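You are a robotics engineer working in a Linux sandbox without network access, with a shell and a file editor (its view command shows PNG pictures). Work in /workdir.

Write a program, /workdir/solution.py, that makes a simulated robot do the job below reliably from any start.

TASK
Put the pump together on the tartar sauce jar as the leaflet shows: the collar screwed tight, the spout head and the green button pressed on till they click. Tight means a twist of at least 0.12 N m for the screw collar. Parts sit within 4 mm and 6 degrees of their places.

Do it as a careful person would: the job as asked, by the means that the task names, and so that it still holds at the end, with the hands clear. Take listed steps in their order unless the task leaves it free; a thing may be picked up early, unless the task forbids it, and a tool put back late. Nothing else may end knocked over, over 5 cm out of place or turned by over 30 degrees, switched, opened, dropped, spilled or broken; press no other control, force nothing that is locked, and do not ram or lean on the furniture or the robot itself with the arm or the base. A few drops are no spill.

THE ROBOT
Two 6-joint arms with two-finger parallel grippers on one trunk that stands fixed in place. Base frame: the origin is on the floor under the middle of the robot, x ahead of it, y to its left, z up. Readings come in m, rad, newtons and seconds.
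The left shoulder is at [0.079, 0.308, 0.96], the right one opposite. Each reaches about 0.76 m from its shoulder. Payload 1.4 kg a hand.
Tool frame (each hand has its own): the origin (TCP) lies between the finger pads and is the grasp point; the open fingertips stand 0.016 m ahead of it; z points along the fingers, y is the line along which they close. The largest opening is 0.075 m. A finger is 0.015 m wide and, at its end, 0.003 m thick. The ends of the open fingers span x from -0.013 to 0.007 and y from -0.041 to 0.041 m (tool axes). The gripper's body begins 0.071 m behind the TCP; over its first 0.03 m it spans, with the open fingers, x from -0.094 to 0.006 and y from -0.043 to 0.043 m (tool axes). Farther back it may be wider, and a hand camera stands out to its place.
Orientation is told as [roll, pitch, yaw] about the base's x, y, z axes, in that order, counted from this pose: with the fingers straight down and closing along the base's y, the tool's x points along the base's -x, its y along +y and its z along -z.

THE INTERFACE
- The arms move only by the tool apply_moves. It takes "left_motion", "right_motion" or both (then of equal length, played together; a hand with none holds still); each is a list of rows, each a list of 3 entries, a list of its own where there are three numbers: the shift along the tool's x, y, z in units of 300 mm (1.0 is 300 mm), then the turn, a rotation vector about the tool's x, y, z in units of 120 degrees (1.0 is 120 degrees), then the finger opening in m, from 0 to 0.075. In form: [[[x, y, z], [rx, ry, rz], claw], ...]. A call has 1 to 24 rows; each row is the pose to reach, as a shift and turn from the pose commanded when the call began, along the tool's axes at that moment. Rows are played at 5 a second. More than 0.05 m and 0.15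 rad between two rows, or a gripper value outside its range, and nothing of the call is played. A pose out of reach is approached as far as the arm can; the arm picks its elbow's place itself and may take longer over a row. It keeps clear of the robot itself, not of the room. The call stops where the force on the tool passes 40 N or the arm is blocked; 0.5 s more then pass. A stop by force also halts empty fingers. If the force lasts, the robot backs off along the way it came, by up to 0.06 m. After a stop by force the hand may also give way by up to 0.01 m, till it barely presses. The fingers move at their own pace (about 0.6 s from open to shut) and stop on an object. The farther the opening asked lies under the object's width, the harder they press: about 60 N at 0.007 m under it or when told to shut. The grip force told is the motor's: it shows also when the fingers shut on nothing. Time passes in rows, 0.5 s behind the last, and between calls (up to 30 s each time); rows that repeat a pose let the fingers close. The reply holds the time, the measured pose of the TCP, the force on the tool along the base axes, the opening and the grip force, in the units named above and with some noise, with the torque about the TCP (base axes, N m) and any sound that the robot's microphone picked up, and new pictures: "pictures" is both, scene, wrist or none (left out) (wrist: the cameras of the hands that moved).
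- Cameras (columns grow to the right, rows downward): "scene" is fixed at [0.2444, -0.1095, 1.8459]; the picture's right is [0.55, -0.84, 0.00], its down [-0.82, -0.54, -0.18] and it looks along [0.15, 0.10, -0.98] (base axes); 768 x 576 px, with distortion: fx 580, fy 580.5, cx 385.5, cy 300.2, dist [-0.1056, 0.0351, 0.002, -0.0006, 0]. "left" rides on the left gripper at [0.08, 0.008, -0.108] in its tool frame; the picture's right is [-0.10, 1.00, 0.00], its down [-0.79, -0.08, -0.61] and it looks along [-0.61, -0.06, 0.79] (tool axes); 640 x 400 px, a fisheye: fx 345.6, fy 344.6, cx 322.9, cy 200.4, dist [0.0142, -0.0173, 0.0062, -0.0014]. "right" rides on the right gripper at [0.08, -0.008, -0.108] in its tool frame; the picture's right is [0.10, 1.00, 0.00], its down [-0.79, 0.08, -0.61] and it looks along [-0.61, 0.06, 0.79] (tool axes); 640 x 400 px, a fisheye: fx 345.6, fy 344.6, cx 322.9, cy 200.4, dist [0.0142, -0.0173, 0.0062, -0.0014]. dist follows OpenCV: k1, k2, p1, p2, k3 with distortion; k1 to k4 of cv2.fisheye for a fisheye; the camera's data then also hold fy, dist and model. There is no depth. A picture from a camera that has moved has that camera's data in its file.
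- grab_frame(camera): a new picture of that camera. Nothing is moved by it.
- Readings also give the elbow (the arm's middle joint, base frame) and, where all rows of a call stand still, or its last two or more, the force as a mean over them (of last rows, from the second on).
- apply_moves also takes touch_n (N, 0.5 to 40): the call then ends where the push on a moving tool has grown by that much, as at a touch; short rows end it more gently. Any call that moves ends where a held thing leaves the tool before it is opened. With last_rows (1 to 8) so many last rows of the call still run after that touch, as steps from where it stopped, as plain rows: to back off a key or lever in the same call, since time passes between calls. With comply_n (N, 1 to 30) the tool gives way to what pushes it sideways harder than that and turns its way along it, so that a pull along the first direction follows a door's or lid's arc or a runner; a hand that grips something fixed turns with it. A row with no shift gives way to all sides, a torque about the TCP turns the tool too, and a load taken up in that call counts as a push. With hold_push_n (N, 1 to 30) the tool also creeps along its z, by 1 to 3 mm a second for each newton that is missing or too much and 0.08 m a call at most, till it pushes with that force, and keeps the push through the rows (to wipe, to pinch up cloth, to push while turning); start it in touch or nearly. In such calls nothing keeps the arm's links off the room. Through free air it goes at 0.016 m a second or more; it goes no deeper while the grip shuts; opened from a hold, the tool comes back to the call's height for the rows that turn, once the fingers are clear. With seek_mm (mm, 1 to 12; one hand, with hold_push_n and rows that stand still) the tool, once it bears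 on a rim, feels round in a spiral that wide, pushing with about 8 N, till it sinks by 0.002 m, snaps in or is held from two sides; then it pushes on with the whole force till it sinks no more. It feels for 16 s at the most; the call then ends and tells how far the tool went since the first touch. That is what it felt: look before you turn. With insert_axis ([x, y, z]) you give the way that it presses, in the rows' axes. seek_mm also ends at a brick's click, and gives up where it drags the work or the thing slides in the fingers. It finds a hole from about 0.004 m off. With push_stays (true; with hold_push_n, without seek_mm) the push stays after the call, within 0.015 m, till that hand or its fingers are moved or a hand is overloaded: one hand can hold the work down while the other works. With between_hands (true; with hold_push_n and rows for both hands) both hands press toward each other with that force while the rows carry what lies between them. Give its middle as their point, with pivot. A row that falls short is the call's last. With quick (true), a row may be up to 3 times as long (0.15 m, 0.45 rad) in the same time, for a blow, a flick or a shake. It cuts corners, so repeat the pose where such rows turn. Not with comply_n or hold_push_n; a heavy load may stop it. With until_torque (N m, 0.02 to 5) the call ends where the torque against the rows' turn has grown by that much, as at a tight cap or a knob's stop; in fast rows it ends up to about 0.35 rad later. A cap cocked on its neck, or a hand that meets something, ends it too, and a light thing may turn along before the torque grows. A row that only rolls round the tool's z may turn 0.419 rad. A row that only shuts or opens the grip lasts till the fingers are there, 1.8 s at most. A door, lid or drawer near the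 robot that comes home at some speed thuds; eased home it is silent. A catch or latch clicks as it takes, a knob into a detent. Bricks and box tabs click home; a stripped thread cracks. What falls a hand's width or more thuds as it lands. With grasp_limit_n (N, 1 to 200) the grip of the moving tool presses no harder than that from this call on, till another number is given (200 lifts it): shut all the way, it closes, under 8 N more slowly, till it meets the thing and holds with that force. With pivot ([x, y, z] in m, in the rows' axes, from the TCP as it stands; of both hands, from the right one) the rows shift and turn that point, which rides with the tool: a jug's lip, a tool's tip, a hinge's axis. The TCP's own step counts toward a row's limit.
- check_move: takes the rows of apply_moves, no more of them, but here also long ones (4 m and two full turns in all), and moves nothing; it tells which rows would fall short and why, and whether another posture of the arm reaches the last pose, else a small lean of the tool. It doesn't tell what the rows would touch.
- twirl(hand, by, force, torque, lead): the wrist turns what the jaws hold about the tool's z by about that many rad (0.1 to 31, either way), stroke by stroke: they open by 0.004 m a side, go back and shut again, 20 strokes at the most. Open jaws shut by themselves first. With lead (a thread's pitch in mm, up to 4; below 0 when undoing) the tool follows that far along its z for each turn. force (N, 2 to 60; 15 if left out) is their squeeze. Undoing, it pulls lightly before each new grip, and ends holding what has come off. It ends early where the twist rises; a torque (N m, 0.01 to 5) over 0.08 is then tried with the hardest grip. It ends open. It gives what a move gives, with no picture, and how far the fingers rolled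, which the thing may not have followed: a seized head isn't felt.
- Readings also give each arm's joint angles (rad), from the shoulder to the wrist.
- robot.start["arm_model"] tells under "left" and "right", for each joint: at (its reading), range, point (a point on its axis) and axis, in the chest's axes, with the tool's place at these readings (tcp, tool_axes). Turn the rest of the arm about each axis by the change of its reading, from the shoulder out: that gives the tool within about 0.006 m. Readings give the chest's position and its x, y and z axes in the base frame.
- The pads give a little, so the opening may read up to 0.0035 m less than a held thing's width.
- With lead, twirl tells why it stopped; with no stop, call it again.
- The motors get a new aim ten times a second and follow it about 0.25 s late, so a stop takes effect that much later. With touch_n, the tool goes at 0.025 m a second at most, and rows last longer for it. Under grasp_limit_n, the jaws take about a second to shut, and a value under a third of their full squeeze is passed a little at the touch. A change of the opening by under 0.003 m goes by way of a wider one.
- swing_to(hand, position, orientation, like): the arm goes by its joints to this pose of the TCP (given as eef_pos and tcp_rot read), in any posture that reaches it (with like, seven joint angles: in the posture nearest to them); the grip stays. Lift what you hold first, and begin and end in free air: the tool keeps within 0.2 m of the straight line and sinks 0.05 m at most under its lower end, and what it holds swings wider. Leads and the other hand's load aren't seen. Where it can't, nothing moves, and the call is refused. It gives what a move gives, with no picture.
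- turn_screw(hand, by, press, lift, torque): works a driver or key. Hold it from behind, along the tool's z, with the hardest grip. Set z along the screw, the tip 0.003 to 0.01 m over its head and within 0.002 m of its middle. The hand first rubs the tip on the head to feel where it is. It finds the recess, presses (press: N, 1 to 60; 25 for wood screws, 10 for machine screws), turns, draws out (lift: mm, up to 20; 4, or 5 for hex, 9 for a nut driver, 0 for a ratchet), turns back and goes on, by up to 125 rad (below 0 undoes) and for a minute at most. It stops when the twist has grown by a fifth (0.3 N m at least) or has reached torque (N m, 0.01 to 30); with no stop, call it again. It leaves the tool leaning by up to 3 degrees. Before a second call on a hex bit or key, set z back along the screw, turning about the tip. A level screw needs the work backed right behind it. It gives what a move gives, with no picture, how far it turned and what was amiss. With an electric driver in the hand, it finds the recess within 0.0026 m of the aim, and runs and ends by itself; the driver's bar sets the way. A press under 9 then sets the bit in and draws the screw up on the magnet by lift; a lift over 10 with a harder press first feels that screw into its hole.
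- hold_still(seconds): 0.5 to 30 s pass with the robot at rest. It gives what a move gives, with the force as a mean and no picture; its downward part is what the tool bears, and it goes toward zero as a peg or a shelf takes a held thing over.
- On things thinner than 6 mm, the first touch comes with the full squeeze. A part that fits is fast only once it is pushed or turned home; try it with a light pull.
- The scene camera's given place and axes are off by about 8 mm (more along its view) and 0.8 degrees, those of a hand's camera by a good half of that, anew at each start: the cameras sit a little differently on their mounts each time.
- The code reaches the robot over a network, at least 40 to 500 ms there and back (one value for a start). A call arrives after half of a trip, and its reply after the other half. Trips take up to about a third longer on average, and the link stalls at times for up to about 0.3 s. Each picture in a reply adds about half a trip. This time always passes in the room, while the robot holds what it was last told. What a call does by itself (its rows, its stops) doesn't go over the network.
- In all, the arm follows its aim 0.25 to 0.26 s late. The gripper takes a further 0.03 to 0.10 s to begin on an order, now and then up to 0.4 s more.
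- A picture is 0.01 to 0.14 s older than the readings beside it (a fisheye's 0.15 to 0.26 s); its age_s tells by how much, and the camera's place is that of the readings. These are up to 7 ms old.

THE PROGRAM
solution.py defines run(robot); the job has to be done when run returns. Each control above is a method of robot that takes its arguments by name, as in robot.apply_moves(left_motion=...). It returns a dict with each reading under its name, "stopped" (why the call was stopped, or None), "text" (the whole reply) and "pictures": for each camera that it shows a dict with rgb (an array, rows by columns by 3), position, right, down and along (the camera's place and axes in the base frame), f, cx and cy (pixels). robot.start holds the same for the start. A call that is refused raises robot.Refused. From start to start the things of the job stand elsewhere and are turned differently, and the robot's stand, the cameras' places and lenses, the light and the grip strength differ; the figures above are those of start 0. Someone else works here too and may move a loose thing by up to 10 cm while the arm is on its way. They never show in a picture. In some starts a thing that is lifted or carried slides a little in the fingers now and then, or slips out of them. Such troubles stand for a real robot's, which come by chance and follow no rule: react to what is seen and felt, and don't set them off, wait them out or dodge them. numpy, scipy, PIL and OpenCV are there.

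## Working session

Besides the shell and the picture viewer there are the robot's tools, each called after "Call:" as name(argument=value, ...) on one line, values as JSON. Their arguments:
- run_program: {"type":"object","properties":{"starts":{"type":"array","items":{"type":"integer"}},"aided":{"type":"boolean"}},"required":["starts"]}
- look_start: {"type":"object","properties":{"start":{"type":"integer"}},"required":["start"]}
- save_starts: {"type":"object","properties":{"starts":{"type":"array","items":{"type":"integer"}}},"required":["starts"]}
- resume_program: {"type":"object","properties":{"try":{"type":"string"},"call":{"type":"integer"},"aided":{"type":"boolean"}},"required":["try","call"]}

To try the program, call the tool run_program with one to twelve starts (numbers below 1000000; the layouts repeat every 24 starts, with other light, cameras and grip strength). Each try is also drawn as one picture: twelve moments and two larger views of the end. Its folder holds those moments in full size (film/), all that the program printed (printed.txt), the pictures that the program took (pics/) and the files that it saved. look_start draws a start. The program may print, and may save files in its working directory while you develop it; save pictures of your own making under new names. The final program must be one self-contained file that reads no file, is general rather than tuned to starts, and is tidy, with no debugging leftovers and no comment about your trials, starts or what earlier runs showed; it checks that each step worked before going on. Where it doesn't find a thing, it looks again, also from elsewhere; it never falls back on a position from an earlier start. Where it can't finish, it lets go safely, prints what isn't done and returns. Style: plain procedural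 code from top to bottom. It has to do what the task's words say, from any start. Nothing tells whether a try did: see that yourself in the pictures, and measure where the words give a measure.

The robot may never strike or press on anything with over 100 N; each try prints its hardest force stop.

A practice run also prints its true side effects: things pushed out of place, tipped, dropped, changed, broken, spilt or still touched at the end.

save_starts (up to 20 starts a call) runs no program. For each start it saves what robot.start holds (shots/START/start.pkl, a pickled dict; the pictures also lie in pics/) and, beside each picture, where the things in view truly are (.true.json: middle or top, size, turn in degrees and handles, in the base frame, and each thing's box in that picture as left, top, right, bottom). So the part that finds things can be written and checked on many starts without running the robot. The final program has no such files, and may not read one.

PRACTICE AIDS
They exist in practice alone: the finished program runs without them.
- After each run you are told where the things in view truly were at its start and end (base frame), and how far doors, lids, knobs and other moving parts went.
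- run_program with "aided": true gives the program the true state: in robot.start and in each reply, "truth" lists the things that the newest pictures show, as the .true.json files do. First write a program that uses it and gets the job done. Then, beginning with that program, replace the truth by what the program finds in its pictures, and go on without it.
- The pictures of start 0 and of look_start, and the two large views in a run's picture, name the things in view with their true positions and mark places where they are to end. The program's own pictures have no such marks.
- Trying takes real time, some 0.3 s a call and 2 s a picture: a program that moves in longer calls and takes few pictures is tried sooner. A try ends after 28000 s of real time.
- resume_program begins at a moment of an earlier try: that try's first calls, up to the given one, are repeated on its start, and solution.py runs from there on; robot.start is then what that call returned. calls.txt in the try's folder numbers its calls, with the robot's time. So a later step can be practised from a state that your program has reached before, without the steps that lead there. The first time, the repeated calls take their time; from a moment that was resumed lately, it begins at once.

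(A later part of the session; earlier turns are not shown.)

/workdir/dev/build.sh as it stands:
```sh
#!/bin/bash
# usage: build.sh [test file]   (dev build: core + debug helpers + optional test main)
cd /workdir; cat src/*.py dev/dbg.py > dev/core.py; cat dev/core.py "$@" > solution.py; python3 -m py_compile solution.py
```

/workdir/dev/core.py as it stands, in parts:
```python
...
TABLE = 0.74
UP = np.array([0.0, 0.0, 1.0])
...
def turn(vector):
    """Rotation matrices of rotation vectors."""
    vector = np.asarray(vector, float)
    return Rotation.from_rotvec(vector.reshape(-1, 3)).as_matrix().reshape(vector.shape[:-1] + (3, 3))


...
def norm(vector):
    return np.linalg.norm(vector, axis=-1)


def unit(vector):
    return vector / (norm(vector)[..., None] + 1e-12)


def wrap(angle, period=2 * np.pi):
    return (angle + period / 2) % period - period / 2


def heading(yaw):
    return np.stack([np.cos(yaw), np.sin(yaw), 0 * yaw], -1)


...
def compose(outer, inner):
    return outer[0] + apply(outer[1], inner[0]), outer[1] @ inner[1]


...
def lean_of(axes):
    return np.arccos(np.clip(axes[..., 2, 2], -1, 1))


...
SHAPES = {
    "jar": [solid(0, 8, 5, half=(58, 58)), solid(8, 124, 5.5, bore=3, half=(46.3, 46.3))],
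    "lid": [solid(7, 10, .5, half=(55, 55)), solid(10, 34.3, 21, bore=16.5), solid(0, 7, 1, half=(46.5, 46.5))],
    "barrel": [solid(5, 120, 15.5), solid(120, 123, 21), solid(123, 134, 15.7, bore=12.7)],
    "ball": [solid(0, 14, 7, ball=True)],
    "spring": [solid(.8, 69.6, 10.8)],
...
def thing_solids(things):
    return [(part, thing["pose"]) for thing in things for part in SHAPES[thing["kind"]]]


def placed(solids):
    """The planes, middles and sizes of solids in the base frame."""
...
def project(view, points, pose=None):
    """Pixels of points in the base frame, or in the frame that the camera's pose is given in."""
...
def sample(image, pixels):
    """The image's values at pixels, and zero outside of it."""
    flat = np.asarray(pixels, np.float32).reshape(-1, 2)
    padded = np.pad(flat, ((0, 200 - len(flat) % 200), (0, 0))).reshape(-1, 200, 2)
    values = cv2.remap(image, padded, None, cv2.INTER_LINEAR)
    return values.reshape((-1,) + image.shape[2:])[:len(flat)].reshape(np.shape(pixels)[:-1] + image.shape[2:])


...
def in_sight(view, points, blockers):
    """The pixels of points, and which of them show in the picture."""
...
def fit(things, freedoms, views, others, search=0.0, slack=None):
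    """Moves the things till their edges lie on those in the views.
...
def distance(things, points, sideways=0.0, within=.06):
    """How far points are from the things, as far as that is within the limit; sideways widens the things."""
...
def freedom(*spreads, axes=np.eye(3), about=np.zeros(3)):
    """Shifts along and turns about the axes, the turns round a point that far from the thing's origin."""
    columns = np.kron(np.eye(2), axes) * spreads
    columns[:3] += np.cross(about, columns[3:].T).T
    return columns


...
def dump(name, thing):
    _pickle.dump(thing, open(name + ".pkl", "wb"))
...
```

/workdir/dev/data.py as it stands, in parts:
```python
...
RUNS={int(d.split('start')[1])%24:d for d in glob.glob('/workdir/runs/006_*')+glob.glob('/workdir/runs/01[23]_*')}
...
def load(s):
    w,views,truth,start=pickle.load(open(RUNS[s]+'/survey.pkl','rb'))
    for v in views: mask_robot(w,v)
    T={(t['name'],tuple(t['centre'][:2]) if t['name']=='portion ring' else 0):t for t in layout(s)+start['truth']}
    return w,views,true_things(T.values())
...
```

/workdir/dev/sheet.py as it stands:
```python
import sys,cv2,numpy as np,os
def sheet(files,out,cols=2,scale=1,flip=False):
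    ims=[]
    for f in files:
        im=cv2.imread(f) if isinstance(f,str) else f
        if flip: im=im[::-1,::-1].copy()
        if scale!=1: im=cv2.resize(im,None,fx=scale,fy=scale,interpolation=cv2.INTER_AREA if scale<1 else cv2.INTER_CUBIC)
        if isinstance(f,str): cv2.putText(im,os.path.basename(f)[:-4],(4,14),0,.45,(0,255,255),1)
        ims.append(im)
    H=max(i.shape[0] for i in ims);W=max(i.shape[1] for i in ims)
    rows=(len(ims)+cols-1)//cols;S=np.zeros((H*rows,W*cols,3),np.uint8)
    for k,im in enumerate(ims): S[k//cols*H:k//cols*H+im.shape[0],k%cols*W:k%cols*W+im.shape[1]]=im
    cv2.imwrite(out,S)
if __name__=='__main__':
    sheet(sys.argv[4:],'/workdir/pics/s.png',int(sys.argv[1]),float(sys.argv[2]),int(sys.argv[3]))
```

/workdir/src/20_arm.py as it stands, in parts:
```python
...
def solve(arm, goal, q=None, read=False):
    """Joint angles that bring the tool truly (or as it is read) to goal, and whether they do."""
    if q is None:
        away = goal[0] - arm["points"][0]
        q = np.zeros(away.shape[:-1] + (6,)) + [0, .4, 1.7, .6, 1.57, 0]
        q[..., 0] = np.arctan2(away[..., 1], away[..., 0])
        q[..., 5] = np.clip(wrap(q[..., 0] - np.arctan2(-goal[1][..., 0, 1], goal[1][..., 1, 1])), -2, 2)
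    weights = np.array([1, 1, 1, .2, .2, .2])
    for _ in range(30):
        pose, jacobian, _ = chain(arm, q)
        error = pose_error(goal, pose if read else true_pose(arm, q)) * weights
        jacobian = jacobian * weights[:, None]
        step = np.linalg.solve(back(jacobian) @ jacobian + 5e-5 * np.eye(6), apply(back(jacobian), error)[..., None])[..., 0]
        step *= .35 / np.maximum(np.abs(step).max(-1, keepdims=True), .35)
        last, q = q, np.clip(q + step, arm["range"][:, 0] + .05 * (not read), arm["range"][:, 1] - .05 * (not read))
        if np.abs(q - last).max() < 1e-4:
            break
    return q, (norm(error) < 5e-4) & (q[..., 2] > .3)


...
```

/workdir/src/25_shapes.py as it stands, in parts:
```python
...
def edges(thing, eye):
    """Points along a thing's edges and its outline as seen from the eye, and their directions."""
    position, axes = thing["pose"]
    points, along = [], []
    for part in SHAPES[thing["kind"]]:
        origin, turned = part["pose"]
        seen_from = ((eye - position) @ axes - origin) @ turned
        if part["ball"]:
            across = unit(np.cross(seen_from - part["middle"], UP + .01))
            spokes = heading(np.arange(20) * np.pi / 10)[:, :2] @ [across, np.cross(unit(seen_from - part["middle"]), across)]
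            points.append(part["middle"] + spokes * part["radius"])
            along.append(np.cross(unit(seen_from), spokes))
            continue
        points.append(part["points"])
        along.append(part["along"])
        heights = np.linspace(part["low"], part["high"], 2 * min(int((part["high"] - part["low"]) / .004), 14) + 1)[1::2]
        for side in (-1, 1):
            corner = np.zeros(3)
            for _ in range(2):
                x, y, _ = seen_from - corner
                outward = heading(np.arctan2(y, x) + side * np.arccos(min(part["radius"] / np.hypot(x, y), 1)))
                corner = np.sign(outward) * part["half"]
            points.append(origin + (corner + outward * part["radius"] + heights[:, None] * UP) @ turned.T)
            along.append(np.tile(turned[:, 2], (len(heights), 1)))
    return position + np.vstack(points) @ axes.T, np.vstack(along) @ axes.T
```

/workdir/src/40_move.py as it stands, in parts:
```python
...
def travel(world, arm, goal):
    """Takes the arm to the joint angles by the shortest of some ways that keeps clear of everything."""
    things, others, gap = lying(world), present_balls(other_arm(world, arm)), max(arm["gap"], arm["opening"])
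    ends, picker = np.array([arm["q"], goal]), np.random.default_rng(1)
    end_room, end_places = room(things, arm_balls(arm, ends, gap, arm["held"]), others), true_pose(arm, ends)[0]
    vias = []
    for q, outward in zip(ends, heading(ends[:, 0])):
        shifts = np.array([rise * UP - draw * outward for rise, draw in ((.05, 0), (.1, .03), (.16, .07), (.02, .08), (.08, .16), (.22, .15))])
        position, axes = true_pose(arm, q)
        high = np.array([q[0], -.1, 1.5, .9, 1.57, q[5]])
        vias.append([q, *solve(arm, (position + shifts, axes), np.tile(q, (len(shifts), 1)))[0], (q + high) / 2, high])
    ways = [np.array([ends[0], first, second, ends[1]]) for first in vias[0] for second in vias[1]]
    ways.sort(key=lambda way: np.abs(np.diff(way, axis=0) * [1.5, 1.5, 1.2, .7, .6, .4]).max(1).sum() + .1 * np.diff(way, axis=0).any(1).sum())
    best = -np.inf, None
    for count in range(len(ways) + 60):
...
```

```bash
cd /workdir; python3 - <<'E'
s=open('src/25_shapes.py').read()
old=s[s.index('        if part["ball"]:\n            across'):s.index('        points.append(part["points"])')]
new='''        if part["ball"]:
            # A mirror ball shows the table in its lower part; what stands out is the line where the table's image ends.
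            spokes = unit(unit(seen_from - part["middle"]) + unit(heading(np.arange(21) * np.pi / 10) - UP * .1) @ axes)
            points.append(part["middle"] + unit(spokes[1:] + spokes[:-1]) * part["radius"])
            along.append(unit(spokes[1:] - spokes[:-1]))
            continue
'''
s=s.replace(old,new);open('src/25_shapes.py','w').write(s)
s=open('src/20_arm.py').read()
s=s.replace('''        q[..., 0] = np.arctan2(away[..., 1], away[..., 0])
        q[..., 5] = np.clip(wrap(q[..., 0] - np.arctan2(-goal[1][..., 0, 1], goal[1][..., 1, 1])), -2, 2)
''','''        q[..., 0] = -arm["side"] * np.arctan2(away[..., 1], away[..., 0])
        q[..., 5] = np.clip(wrap(q[..., 0] + arm["side"] * np.arctan2(-goal[1][..., 0, 1], goal[1][..., 1, 1])), -2, 2)
''')
open('src/20_arm.py','w').write(s)
s=open('src/40_move.py').read()
s=s.replace("heading(ends[:, 0]))","heading(-arm[\"side\"] * ends[:, 0]))")
open('src/40_move.py','w').write(s)
E
dev/build.sh; cd dev; cat > mkworld.py <<'E'
# a calibrated world with things placed from the truth and refined in the survey's views
from data import *
import sys
for s in map(int,sys.argv[1:]):
  w,views,T=load(s);V=views[:16]
  A=[];B=[]
  for t in T:
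    if t['kind'] in('jar','pump board','spout board','lid') and t['tilt']<1:
        u=dict(t);fit([u],[freedom(.006,.006,.0003,.001,.001,.02)],V,[o for o in T if o is not t],.014);A.append(t['pose'][0]);B.append(u['pose'][0])
  A=np.array(A);B=np.array(B);c=A.mean(0);a=np.cross(A-c,B-B.mean(0))[:,2].sum()/((A-c)[:,:2]**2).sum();d=(B.mean(0)-c)*[1,1,0]
  G=(c+d-turn(a*UP)@c,turn(a*UP));out=[]
  for t in T: t['pose']=compose(G,t['pose']);t['centre']=compose(G,(t['centre'],np.eye(3)))[0]
  for t in T:
    k=t['kind'];tl=np.radians(t['tilt']);b=t['pose'];best=None
    mid={'spout':np.array([-.038,0,.0193]),'lid':UP*.0175,'barrel':UP*.067,'spring':UP*.035,'collar':UP*.0155,'ring':UP*.0055,'button':UP*.008}.get(k)
    for az in (np.arange(12)*np.pi/6 if tl>.03 else [0]):
        u=dict(t)
        if tl>.03 or k=='spout': R=turn(heading(np.array(az))*tl)@b[1];u['pose']=(t['centre']-R@mid,R)
        fit([u],[freedom(.001,.001,.0005+.001*(tl>.03),.002+.2*tl,.002+.2*tl,.02,about=np.zeros(3) if mid is None else u['pose'][1]@mid)],V,[o for o in T if o is not t],0)
        if best is None or u['score']>best['score']: best=u
    t['pose']=best['pose'];out.append('%s %.2f'%(k[:6],best['score'])+(' t%d/%d'%(t['tilt'],np.degrees(lean_of(t['pose'][1]))) if tl>.03 else '')+(' %s'%np.round((t['pose'][0]-b[0])*1e3,1) if k=='ball' else ''))
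  print(s,np.round(d[:2]*1e3,1),round(a*1e3),*out,flush=True)
  w['things']=[dict(kind=t['kind'],pose=t['pose']) for t in T];w['n']=11;w['gauge']=G
  pickle.dump(w,open(RUNS[s]+'/world.pkl','wb'))
E
export OMP_NUM_THREADS=1 OPENBLAS_NUM_THREADS=1; (timeout 550 python3 mkworld.py $(seq 0 11) > /tmp/a.txt 2>&1 & timeout 550 python3 mkworld.py $(seq 12 23) > /tmp/b.txt 2>&1; wait); cat /tmp/a.txt /tmp/b.txt
```

```text
0 [-5.5  9.5] 25 jar 0.44 lid 0.46 barrel 0.37 t36/35 ball 0.34 [-0.6  0.2  0.3] spring 0.48 plunge 0.54 ring 0.60 ring 0.58 collar 0.67 spout 0.47 t3/2 button 0.66 pump b 0.49 spout  0.45
1 [-2.8  1. ] 2 jar 0.47 lid 0.50 barrel 0.45 ball 0.34 [-1.1  0.1 -1. ] spring 0.47 plunge 0.50 ring 0.63 ring 0.59 collar 0.65 spout 0.44 t3/1 button 0.66 spout  0.47 pump b 0.47
2 [-3.1  4.8] 12 jar 0.45 lid 0.48 barrel 0.41 ball 0.32 [-0.9  0.4  0.1] spring 0.52 plunge 0.51 ring 0.61 ring 0.62 collar 0.67 spout 0.49 t3/1 button 0.65 spout  0.47 pump b 0.47
3 [-7.1 -5.7] -14 jar 0.43 lid 0.44 barrel 0.42 ball 0.26 [-0.4  0.8  0.2] spring 0.44 plunge 0.45 ring 0.53 ring 0.48 collar 0.59 t10/9 spout 0.48 t3/1 button 0.64 spout  0.46 pump b 0.40
4 [-9.2  7.4] 13 jar 0.43 lid 0.44 barrel 0.45 ball 0.29 [-1.   0.  -0.7] spring 0.44 plunge 0.51 ring 0.57 ring 0.56 collar 0.58 t14/13 spout 0.50 t3/2 button 0.62 pump b 0.44 spout  0.46
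5 [  5.5 -14.6] -36 jar 0.42 lid 0.45 barrel 0.39 ball 0.25 [ 0.1 -0.   0.1] spring 0.44 plunge 0.49 ring 0.53 t35/37 ring 0.62 collar 0.66 t13/12 spout 0.53 t3/1 button 0.55 t21/19 pump b 0.49 spout  0.49
6 [  3.6 -11.3] -13 jar 0.44 lid 0.39 t7/7 barrel 0.39 ball 0.22 [ 0.1 -0.1 -0.5] spring 0.33 plunge 0.47 ring 0.48 t32/33 ring 0.54 collar 0.54 spout 0.47 t3/1 button 0.62 spout  0.47 pump b 0.46
7 [11.8 11.2] 19 jar 0.41 lid 0.49 barrel 0.39 ball 0.21 [0.2 0.4 0.4] spring 0.43 plunge 0.41 ring 0.49 ring 0.51 collar 0.55 spout 0.41 t3/5 button 0.52 spout  0.41 pump b 0.41
8 [-1.8 18.7] 43 jar 0.43 lid 0.45 barrel 0.46 ball 0.24 [-1.   0.6 -0. ] spring 0.44 plunge 0.44 ring 0.54 ring 0.45 collar 0.59 t12/12 spout 0.42 t3/1 button 0.59 t22/21 spout  0.46 pump b 0.46
9 [5.7 2.5] 10 jar 0.49 lid 0.46 barrel 0.43 ball 0.26 [-0.1 -0.1  0.3] spring 0.42 plunge 0.54 ring 0.62 ring 0.63 collar 0.68 spout 0.45 t3/4 button 0.64 pump b 0.45 spout  0.50
10 [-7.3  9.2] 19 jar 0.40 lid 0.43 t5/5 barrel 0.34 ball 0.31 [-0.1 -0.8  0.3] spring 0.40 plunge 0.51 ring 0.57 ring 0.56 collar 0.53 t11/11 spout 0.43 t3/3 button 0.60 pump b 0.45 spout  0.41
11 [-3.1  0.2] 1 jar 0.39 lid 0.36 barrel 0.34 ball 0.24 [-0.7  0.9  0.1] spring 0.35 plunge 0.42 ring 0.49 ring 0.48 collar 0.55 t11/12 spout 0.38 t3/1 button 0.55 pump b 0.42 spout  0.41 ring 0.49 ring 0.48
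12 [-8.5 -2.2] -9 jar 0.45 lid 0.50 barrel 0.46 ball 0.29 [-1. -1. -0.] spring 0.46 plunge 0.51 ring 0.60 ring 0.66 collar 0.66 t12/11 spout 0.51 t3/0 button 0.70 pump b 0.49 spout  0.51
13 [-2.1 -2.8] -4 jar 0.47 lid 0.49 barrel 0.45 ball 0.30 [-1.8 -0.1 -0.4] spring 0.43 plunge 0.50 ring 0.61 ring 0.59 collar 0.69 t10/9 spout 0.46 t3/1 button 0.68 spout  0.46 pump b 0.47
14 [-0.7 -6.9] -19 jar 0.45 lid 0.43 barrel 0.44 ball 0.26 [ 0.2  0.3 -0.6] spring 0.44 plunge 0.50 ring 0.56 ring 0.57 collar 0.60 spout 0.37 t3/2 button 0.62 spout  0.42 pump b 0.47
15 [3.8 3.3] 7 jar 0.45 lid 0.50 barrel 0.47 ball 0.28 [-1.3 -0.3 -0.7] spring 0.44 plunge 0.49 ring 0.57 ring 0.55 collar 0.62 t12/11 spout 0.42 t3/5 button 0.65 pump b 0.46 spout  0.47
16 [-5.3  0.9] 8 jar 0.37 lid 0.37 barrel 0.36 ball 0.18 [ 1.5 -1.   0.1] spring 0.51 plunge 0.26 ring 0.54 ring 0.40 collar 0.56 spout 0.41 t3/1 button 0.49 pump b 0.38 spout  0.34
17 [-12.5   9.2] 22 jar 0.45 lid 0.50 t6/6 barrel 0.39 ball 0.25 [-0.1 -0.4 -0.8] spring 0.52 plunge 0.48 ring 0.58 ring 0.52 collar 0.64 spout 0.49 t3/0 button 0.71 spout  0.51 pump b 0.47
18 [2.8 6. ] 21 jar 0.45 lid 0.48 barrel 0.43 ball 0.19 [-0.2 -0.7  0.8] spring 0.33 t90/87 plunge 0.52 ring 0.52 ring 0.57 collar 0.62 spout 0.40 t3/1 button 0.67 spout  0.46 pump b 0.45
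19 [7.4 5.9] 13 jar 0.45 lid 0.49 barrel 0.44 ball 0.33 [-1.6  0.1 -0.5] spring 0.57 plunge 0.51 ring 0.59 ring 0.59 t24/25 collar 0.68 spout 0.43 t3/1 button 0.64 pump b 0.47 spout  0.47
20 [-5.5 -6.2] -10 jar 0.44 lid 0.50 barrel 0.43 ball 0.42 [-1.3 -1.3  0.2] spring 0.46 plunge 0.50 ring 0.58 ring 0.58 collar 0.66 spout 0.39 t3/2 button 0.60 spout  0.48 pump b 0.45
21 [-2.4  1.1] 6 jar 0.47 lid 0.42 t5/4 barrel 0.45 ball 0.28 [-0.5 -0.7 -0. ] spring 0.45 plunge 0.50 ring 0.62 ring 0.52 collar 0.66 t10/10 spout 0.41 t3/0 button 0.59 pump b 0.46 spout  0.46
22 [-1.6 -3.7] -8 jar 0.47 lid 0.50 barrel 0.40 ball 0.29 [-0.3  0.1  0.2] spring 0.56 plunge 0.49 ring 0.60 ring 0.64 collar 0.66 spout 0.36 t3/4 button 0.56 t21/19 spout  0.43 pump b 0.46
23 [  2.1 -12.3] -23 jar 0.48 lid 0.46 barrel 0.44 ball 0.26 [0.5 0.1 0.1] spring 0.49 plunge 0.48 ring 0.44 t30/30 ring 0.59 collar 0.61 spout 0.44 t3/4 button 0.62 spout  0.48 pump b 0.50
```

```bash
cd /workdir/dev; cat >> data.py <<'E'

def true_world(s):
    w,views,_=load(s);W=pickle.load(open(RUNS[s]+'/world.pkl','rb'));T=[]
    for t in W['things']:
        if not any(o['kind']==t['kind'] and norm(o['pose'][0]-t['pose'][0])<.01 for o in T): T.append(t)
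    w['things']=[];return w,views,T
E
cat > col.py <<'E'
from data import *
from collections import defaultdict
rng=np.random.default_rng(0);C=defaultdict(list)
GRID=np.stack(np.meshgrid(np.arange(.27,.72,.02),np.arange(-.55,.55,.02),TABLE),-1).reshape(-1,3)
def feats(v):
    L=np.log(cv2.GaussianBlur(v['rgb'].astype(np.float32),(0,0),.8)+8)
    px=project(v,GRID);c=sample(L,px);ok=(sample(v['free'],px)>0)&(c[:,0]-c[:,2]>.2)&((GRID-v['pose'][0])@v['pose'][1][:,2]>0)
    L=L-np.median(c[ok],0);g=L.mean(-1)
    busy=np.log(cv2.GaussianBlur(np.abs(g-cv2.medianBlur(g,5)),(0,0),1.5)+.004)
    return np.dstack([g,L[...,2]-L[...,0],L[...,1]-(L[...,0]+L[...,2])/2,busy])
for s in range(0,24):
    w,views,T=true_world(s)
    for v in views[:16]:
        F=feats(v);G=GRID[rng.choice(len(GRID),150)];G=G[distance(T,G)>.004]
        px,ok=in_sight(v,G,placed(thing_solids(T)+v['solids']));C['wood'].append(sample(F,px[ok]))
        for t in T:
            k=t['kind'];part=SHAPES[k][{'plunger':1}.get(k,0)];O=[o for o in T if o is not t];n=12
            if k=='jar': loc=np.c_[rng.uniform(-.04,.04,(n,2)),np.full(n,.12)]
            elif 'board' in k: loc=np.c_[rng.uniform(-.09,.09,(n,2)),np.full(n,.009)]
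            elif k=='lid': loc=np.c_[rng.choice([-.04,.04],n),rng.uniform(-.04,.04,n),np.full(n,.011)]
            else: loc=np.c_[np.zeros((n,2)),np.linspace(.3,.7,n)*(part['high']-part['low'])+part['low']]+heading(rng.uniform(0,7,n))*(.009 if k=='ring' else part['radius']*.4)+UP*.002*(k=='ball')
            px,ok=in_sight(v,t['pose'][0]+loc@t['pose'][1].T,placed(thing_solids(O)+v['solids']))
            C[k].append(sample(F,px[ok]))
for k,c in C.items():
    f=np.vstack(c)
    print(k.ljust(11),*[np.percentile(f[:,j],[3,16,50,84,97]) for j in range(4)])
pickle.dump({k:np.vstack(c) for k,c in C.items()},open('/tmp/cols.pkl','wb'))
E
timeout 500 python3 col.py
```

```text
wood        [-1.26 -0.18  0.01  0.14  0.27] [-0.09 -0.04  0.01  0.09  0.39] [-0.13 -0.03 -0.    0.01  0.02] [-5.33 -5.17 -4.93 -4.53 -3.78]
jar         [-0.79 -0.55 -0.33  0.06  0.26] [0.25 0.31 0.4  0.47 0.51] [-0.07 -0.05 -0.03 -0.01  0.01] [-5.32 -5.1  -4.51 -3.68 -3.07]
lid         [-0.71 -0.32 -0.11  0.03  0.37] [0.39 0.43 0.48 0.53 0.6 ] [-0.09 -0.08 -0.07 -0.06 -0.05] [-5.44 -5.31 -5.12 -4.38 -3.11]
barrel      [-0.33 -0.19 -0.05  0.18  0.37] [0.16 0.25 0.35 0.42 0.47] [-0.07 -0.07 -0.05 -0.04 -0.03] [-5.5  -5.39 -5.19 -4.8  -3.98]
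ball        [-0.53 -0.34 -0.16  0.    0.13] [0.1  0.21 0.34 0.45 0.51] [-0.08 -0.07 -0.06 -0.04 -0.02] [-3.84 -3.38 -2.95 -2.54 -2.18]
spring      [-0.63 -0.38 -0.18  0.02  0.17] [0.1  0.17 0.31 0.53 0.57] [-0.09 -0.07 -0.06 -0.03 -0.02] [-3.55 -3.14 -2.73 -2.32 -2.  ]
plunger     [-0.82 -0.56 -0.44 -0.36 -0.26] [0.18 0.24 0.31 0.42 0.52] [-0.08 -0.07 -0.06 -0.05 -0.03] [-5.3  -5.07 -4.69 -4.13 -3.58]
ring        [-1.4  -0.99 -0.58 -0.32 -0.14] [0.92 1.2  1.39 1.56 1.84] [-0.17 -0.14 -0.12 -0.09 -0.06] [-3.96 -3.32 -2.57 -2.02 -1.54]
collar      [-2.45 -1.39 -1.04 -0.82 -0.55] [0.24 0.42 0.5  0.55 0.59] [-0.1  -0.09 -0.08 -0.07 -0.05] [-5.11 -4.9  -3.97 -2.88 -1.98]
spout       [-0.25 -0.06  0.17  0.43  0.54] [0.28 0.38 0.45 0.5  0.53] [-0.07 -0.07 -0.06 -0.05 -0.04] [-5.01 -4.69 -4.24 -3.45 -2.9 ]
button      [-0.89 -0.65 -0.47 -0.25 -0.03] [0.51 0.57 0.63 0.68 0.71] [0.19 0.32 0.47 0.56 0.6 ] [-5.28 -5.02 -4.14 -3.2  -2.73]
pump board  [-0.92 -0.36 -0.15 -0.05  0.08] [0.49 0.53 0.57 0.6  0.63] [-0.09 -0.08 -0.07 -0.06 -0.05] [-5.38 -5.3  -5.18 -4.15 -2.87]
spout board [-0.71 -0.32 -0.18 -0.1   0.01] [0.51 0.55 0.59 0.62 0.64] [-0.09 -0.08 -0.08 -0.07 -0.06] [-5.36 -5.3  -5.21 -4.91 -3.47]
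```

```bash
cd /workdir; ls; ls src dev runs; wc -l src/* dev/*.py; cat dev/build.sh
```

```text
__pycache__
dev
pics
runs
shots
solution.py
src
start0
dev:
build.sh
cam.py
col.py
core.py
data.py
dbg.py
dims.py
explore1.py
explore2.py
explore3.py
fine.py
fingers.py
fingers2.py
fitcal.py
kin.py
lay.py
ld.py
leaf.py
mkworld.py
nud.py
ov.py
sfm.py
sheet.py
shots.py
t1.py
t2.py
t3.py
t_e1.py
t_e2.py
t_e3.py
t_j.py
t_m1.py
t_plan.py
t_survey.py

runs:
003_start1
004_start1
004_start3
004_start8
005_start1
005_start12
005_start25
006_start0
006_start1
006_start2
007_start1
008_start1
009_start1
010_start1
011_start1
012_start27
012_start28
012_start29
012_start30
012_start31
012_start32
012_start33
012_start34
012_start35
012_start36
012_start37
013_start14
013_start15
013_start16
013_start17
013_start18
013_start19
013_start20
013_start21
013_start22
013_start23
014_start22
015_start1
015_start2

src:
10_base.py
20_arm.py
25_shapes.py
30_cam.py
35_fit.py
40_move.py
50_plan.py
60_act.py
    98 src/10_base.py
   206 src/20_arm.py
   122 src/25_shapes.py
   285 src/30_cam.py
   109 src/35_fit.py
   189 src/40_move.py
    64 src/50_plan.py
   137 src/60_act.py
    22 dev/cam.py
    27 dev/col.py
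  1309 dev/core.py
    34 dev/data.py
    99 dev/dbg.py
    44 dev/dims.py
    34 dev/explore1.py
    23 dev/explore2.py
    37 dev/explore3.py
     6 dev/fine.py
    20 dev/fingers.py
    62 dev/fingers2.py
    22 dev/fitcal.py
    35 dev/kin.py
    32 dev/lay.py
     5 dev/ld.py
    19 dev/leaf.py
    24 dev/mkworld.py
    17 dev/nud.py
    16 dev/ov.py
    83 dev/sfm.py
    15 dev/sheet.py
    11 dev/shots.py
    18 dev/t1.py
    14 dev/t2.py
    22 dev/t3.py
    35 dev/t_e1.py
    27 dev/t_e2.py
    25 dev/t_e3.py
    16 dev/t_j.py
    28 dev/t_m1.py
    10 dev/t_plan.py
    14 dev/t_survey.py
  3415 total
#!/bin/bash
# usage: build.sh [test file]   (dev build: core + debug helpers + optional test main)
cd /workdir; cat src/*.py dev/dbg.py > dev/core.py; cat dev/core.py "$@" > solution.py; python3 -m py_compile solution.py
```

```bash
cd /workdir; cat src/10_base.py src/20_arm.py
```

```text
"""Puts the sauce pump together on the jar, as the leaflet shows.

The arms first calibrate themselves on the grain of the table and find the parts. The jar is
drawn to where both arms work well, and each part is then gripped, lined up under both hand
cameras, set in and checked. Lengths are in m, angles in rad, poses are (position, axes).
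"""
import cv2
import numpy as np
from scipy.ndimage import map_coordinates
from scipy.spatial import ConvexHull, cKDTree
from scipy.spatial.transform import Rotation

TABLE = 0.74
UP = np.array([0.0, 0.0, 1.0])
FINGERS_DOWN = np.diag([-1.0, 1.0, -1.0])
WIDE = 0.075
CUBE = np.array([[x, y, z] for x in (-1, 1) for y in (-1, 1) for z in (-1, 1)])


class Setback(Exception):
    """A step that didn't go as meant; it may be tried again after a new look."""


# ---------------------------------------------------------------- geometry

def turn(vector):
    """Rotation matrices of rotation vectors."""
    vector = np.asarray(vector, float)
    return Rotation.from_rotvec(vector.reshape(-1, 3)).as_matrix().reshape(vector.shape[:-1] + (3, 3))


def turn_vector(matrix):
    """Rotation vectors of rotation matrices."""
    return Rotation.from_matrix(matrix.reshape(-1, 3, 3)).as_rotvec().reshape(matrix.shape[:-1])


def apply(matrix, vector):
    return np.einsum("...ij,...j->...i", matrix, vector)


def back(matrix):
    return np.swapaxes(matrix, -1, -2)


def norm(vector):
    return np.linalg.norm(vector, axis=-1)


def unit(vector):
    return vector / (norm(vector)[..., None] + 1e-12)


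def wrap(angle, period=2 * np.pi):
    return (angle + period / 2) % period - period / 2


def heading(yaw):
    return np.stack([np.cos(yaw), np.sin(yaw), 0 * yaw], -1)


def tool_axes(yaw, tilt):
    """Fingers down, then leaned forward by tilt toward the heading yaw."""
    return turn(np.multiply.outer(yaw, UP)) @ turn(np.multiply.outer(tilt, [0, -1, 0])) @ FINGERS_DOWN


def pose_error(goal, pose):
    return np.concatenate([goal[0] - pose[0], turn_vector(goal[1] @ back(pose[1]))], -1)


def compose(outer, inner):
    return outer[0] + apply(outer[1], inner[0]), outer[1] @ inner[1]


def invert(pose):
    return -apply(back(pose[1]), pose[0]), back(pose[1])


def raised(pose, height):
    return pose[0] + np.multiply.outer(height, UP), pose[1]


def spot(pose, height):
    """The point at that height on a thing's own axis."""
    return pose[0] + pose[1][..., 2] * height


def yaw_of(axes):
    return np.arctan2(axes[..., 1, 0], axes[..., 0, 0])


def lean_of(axes):
    return np.arccos(np.clip(axes[..., 2, 2], -1, 1))


def nudge(pose, change):
    return pose[0] + change[..., :3], turn(change[..., 3:]) @ pose[1]


# ---------------------------------------------------------------- the arms

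JOINTS = [0, 1, 3, 4, 5, 6]
# What parts the true tool from the one that is read: the tool's seat (shift, turn), the joints'
# zeros, their sag under the arm's weight, their play, and the shift of the arm's foot.
ERROR_GUESS = np.array([0] * 12 + [0, -.01, -.02, -.04, -.04, 0] + [.0035, .0006, 0, .0006, .002, .002] + [0] * 3)
ERROR_SPREAD = np.array([.006] * 3 + [.04] * 3 + [.012, .02, .025, .03, .025, .01]
                        + [1e-5, .006, .015, .03, .03, 1e-5] + [.0005] * 6 + [.0015] * 3)
# How far each joint trails its command when it has turned down and up.
FRICTION_LAG = np.array([[-.007, -.018, -.015, -.016, -.012, -.011], [.006, .023, .010, .012, .013, .012]])

# How readily each joint is used for a fine correction, and the least that is worth asking of it.
JOINT_EASE = np.array([.02, .012, .006, .02, .02, .02])
JOINT_QUANTUM = np.array([.0007, .002, .005, .001, .001, .005])


def new_arm(start, name):
    model, chest = start["arm_model"][name], np.array(start["chest position"])
    side = 1 if name == "left" else -1
    camera_axes = np.array([[-.0976 * side, .9952, 0], [-.787, -.0772 * side, -.6121], [-.6092, -.0597 * side, .7908]])
    arm = dict(name=name, side=side, zero=np.array(model["at"])[JOINTS], range=np.array(model["range"])[JOINTS],
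               points=np.array(model["point"])[JOINTS] + chest, axes=unit(np.array(model["axis"])[JOINTS]),
               tool=(np.array(model["tcp"]) + chest, turn(turn_vector(np.array(model["tool_axes"]).T))),
               camera=(np.array([.08, .0085 * side, -.1083]), turn(turn_vector(camera_axes.T))),
               errors=ERROR_GUESS.copy(), lag=FRICTION_LAG.copy(), opening=WIDE, held=None)
    arm["q"] = arm["aim"] = arm["goal"] = arm["zero"].copy()
    arm["play"] = np.zeros(6)
    return arm


def chain(arm, q):
    """The tool's pose as it is read at joint angles q, its Jacobian, and a point on each joint's axis."""
    q = np.asarray(q, float)
    turns = turn(arm["axes"] * (q - arm["zero"])[..., None])
    pose = np.zeros(q.shape[:-1] + (3,)), np.broadcast_to(np.eye(3), q.shape[:-1] + (3, 3))
    axes, points = [], []
    for j, (axis, point) in enumerate(zip(arm["axes"], arm["points"])):
        axes.append(pose[1] @ axis)
        points.append(pose[0] + pose[1] @ point)
        pose = compose(pose, (point - turns[..., j, :, :] @ point, turns[..., j, :, :]))
    pose, axes, points = compose(pose, arm["tool"]), np.stack(axes, -2), np.stack(points, -2)
    return pose, back(np.concatenate([np.cross(axes, pose[0][..., None, :] - points), axes], -1)), points


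def weight_arms(arm, q):
    """Each joint's lever on the weight of the hand."""
    pose, jacobian, _ = chain(arm, q)
    lever = pose[1] @ [-.044, 0, -.12]
    return jacobian[..., 2, :] + jacobian[..., 3, :] * lever[..., 1:2] - jacobian[..., 4, :] * lever[..., 0:1]


def true_pose(arm, q, play=0.0):
    errors = arm["errors"]
    bent = q + errors[6:12] + errors[12:18] * weight_arms(arm, q) - errors[18:24] * play
    position, axes = compose(chain(arm, bent)[0], (errors[:3], turn(errors[3:6])))
    return position + errors[24:], axes


def tool_pose(arm):
    return true_pose(arm, arm["q"], arm["play"])


def solve(arm, goal, q=None, read=False):
    """Joint angles that bring the tool truly (or as it is read) to goal, and whether they do."""
    if q is None:
        away = goal[0] - arm["points"][0]
        q = np.zeros(away.shape[:-1] + (6,)) + [0, .4, 1.7, .6, 1.57, 0]
        q[..., 0] = -arm["side"] * np.arctan2(away[..., 1], away[..., 0])
        q[..., 5] = np.clip(wrap(q[..., 0] + arm["side"] * np.arctan2(-goal[1][..., 0, 1], goal[1][..., 1, 1])), -2, 2)
    weights = np.array([1, 1, 1, .2, .2, .2])
    for _ in range(30):
        pose, jacobian, _ = chain(arm, q)
        error = pose_error(goal, pose if read else true_pose(arm, q)) * weights
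        jacobian = jacobian * weights[:, None]
        step = np.linalg.solve(back(jacobian) @ jacobian + 5e-5 * np.eye(6), apply(back(jacobian), error)[..., None])[..., 0]
        step *= .35 / np.maximum(np.abs(step).max(-1, keepdims=True), .35)
        last, q = q, np.clip(q + step, arm["range"][:, 0] + .05 * (not read), arm["range"][:, 1] - .05 * (not read))
        if np.abs(q - last).max() < 1e-4:
            break
    return q, (norm(error) < 5e-4) & (q[..., 2] > .3)


def take_readings(world, reply):
    world["reply"] = reply
    for name, arm in world["arms"].items():
        axes = Rotation.from_euler("xyz", reply[name + "_tcp_rot"]).as_matrix() @ FINGERS_DOWN
        told = np.array(reply[name + "_joint angles"])[JOINTS]
        arm["q"] = solve(arm, (np.array(reply[name + "_eef_pos"]), axes), told, read=True)[0]
        arm["play"] = np.tanh((arm["aim"] - arm["q"]) / .005)
        arm["gap"] = reply[name + "_gripper_width"]
        arm["force"] = np.array(reply[name + "_force"])
        if arm["held"]:
            arm["held"]["pose"] = compose(tool_pose(arm), arm["held"]["grasp"])
        world.setdefault("log", []).append((name, reply["t"], arm["q"], arm["aim"], arm["force"], np.array(reply[name + "_ft_torque"]), arm["gap"]))  #DBG


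def swing(world, arm, q):
    """Goes to q by an absolute command, after which the commanded pose is known again."""
    position, axes = chain(arm, q)[0]
    reply = world["robot"].swing_to(hand=arm["name"], position=position.tolist(),
                                    orientation=Rotation.from_matrix(axes @ FINGERS_DOWN).as_euler("xyz").tolist(),
                                    like=np.insert(q, 2, 0).tolist())
    arm["aim"], arm["goal"] = q.copy(), q.copy()
    take_readings(world, reply)


def short_rows(arm, aims):
    """The commanded joint angles, with rows put in where a step would be too long for one."""
    rows, last = [], arm["aim"]
    for aim in aims:
        error = pose_error(chain(arm, aim)[0], chain(arm, last)[0])
        rows += list(np.linspace(last, aim, int(max(norm(error[:3]) / .046, norm(error[3:]) / .14)) + 2)[1:])
        last = aim
    return np.array(rows)


def command(world, aims, **options):
    """Plays rows of commanded joint angles, given by the arm's name. Returns the last reply."""
    aims = {name: short_rows(world["arms"][name], rows) for name, rows in aims.items()}
    count = max(len(rows) for rows in aims.values())
    for first in range(0, count, 24):
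        request = {key: value for key, value in options.items() if key != "pictures" or first + 24 >= count}
        for name, rows in aims.items():
            arm = world["arms"][name]
            rows = rows[np.minimum(np.arange(first, min(first + 24, count)), len(rows) - 1)]
            shift, axes = compose(invert(chain(arm, arm["aim"])[0]), chain(arm, rows)[0])
            request[name + "_motion"] = [[s, t, arm["opening"]] for s, t in zip((shift / .3).tolist(), (turn_vector(axes) / np.radians(120)).tolist())]
            arm["aim"] = rows[-1]
        reply = world["robot"].apply_moves(**request)
        take_readings(world, reply)
        if reply["stopped"]:
            note("STOPPED", reply["stopped"])  #DBG
            for name in aims:
                world["arms"][name]["aim"] = world["arms"][name]["q"]
            break
    return reply


def lead(arm, path):
    """Commands that lead each joint along the path by as much as it trails."""
    aims, last, ahead = [], arm["q"], arm["aim"] - arm["q"]
    for q in path:
        moves = np.abs(q - last) > .0015
        ahead = np.where(moves, np.where(q > last, arm["lag"][1], arm["lag"][0]), ahead)
        last = np.where(moves, q, last)
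        aims.append(last + ahead)
    return aims


def follow(world, paths, free=True, **options):
    """Takes the named arms along paths of joint angles; in free air it learns how far they trail."""
    before = {name: world["arms"][name]["q"] for name in paths}
    reply = command(world, {name: lead(world["arms"][name], path) for name, path in paths.items()}, **options)
    for name, path in paths.items():
        arm = world["arms"][name]
        arm["goal"] = np.array(path[-1])
        if free and not reply["stopped"]:
            trail, moved = arm["aim"] - arm["q"], np.abs(arm["q"] - before[name]) > .008
            for way in (0, 1):
                seen = moved & ((trail > 0) == way) & (np.abs(trail) > .002) & (np.abs(trail) < .05)
                arm["lag"][way] += np.where(seen, .6 * (trail - arm["lag"][way]), 0)
    return reply


def joint_line(arm, start, end, pace=1.0):
    """Rows from start to end, straight in the joints, that begin and end gently."""
    poses = chain(arm, np.linspace(start, end, 9))[0]
    steps = pose_error((poses[0][1:], poses[1][1:]), (poses[0][:-1], poses[1][:-1]))
    count = int(8 * max(norm(steps[:, :3]).max() / .036, norm(steps[:, 3:]).max() / .11) / pace) + 1
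    speed = np.minimum(np.minimum(np.arange(count + 1) + .5, np.arange(count + 1)[::-1] + .5), 1)
    return list(start + (np.cumsum(speed) / speed.sum())[:, None] * (end - start))


def tool_line(arm, goal, step=.012):
    """Rows that take the tool straight from where it is to goal."""
    start = tool_pose(arm)
    error = pose_error(goal, start)
    count = int(max(norm(error[:3]), norm(error[3:]) / 4) / step) + 1
    poses = nudge(start, np.linspace(0, 1, count + 1)[1:, None] * error)
    return list(solve(arm, poses, np.tile(arm["q"], (count, 1)))[0])


def settle(world, arm, goal, point=np.zeros(3), within=(.0006, .002, .02), tries=14):
    """Nudges the joints through their friction till a point that rides with the tool is where it is at goal.

    The limits are sideways, in height and in angle. Returns whether they were met.
    """
    weights = 1 / np.repeat(within, (2, 1, 3))
    for _ in range(tries):
        pose, jacobian = tool_pose(arm), chain(arm, arm["q"])[1]
        error = pose_error(compose(goal, (point, np.eye(3))), compose(pose, (point, np.eye(3)))) * weights
        if max(norm(error[:2]), abs(error[2]), norm(error[3:])) < 1:
            note("  settled", _, error / weights * 1e3)  #DBG
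            return True
        jacobian[:3] += np.cross(jacobian[3:].T, pose[1] @ point).T
        jacobian *= weights[:, None]
        step = np.linalg.solve(jacobian.T @ jacobian + np.diag(JOINT_EASE ** -2), jacobian.T @ error)
        ahead, lag = arm["aim"] - arm["q"], np.where(step > 0, arm["lag"][1], arm["lag"][0])
        ahead = np.where(step > 0, np.maximum(ahead, lag * .7), np.minimum(ahead, lag * .7)) + np.sign(step) * np.clip(np.abs(step) * .8, .001, .04)
        aim = np.where(np.abs(step) > JOINT_QUANTUM, arm["q"] + ahead, arm["q"] + (arm["aim"] - arm["q"]) * .8)
        if command(world, {arm["name"]: [aim] * 2})["stopped"]:
            break
    note("  unsettled", error / weights * 1e3)  #DBG
    return False
```

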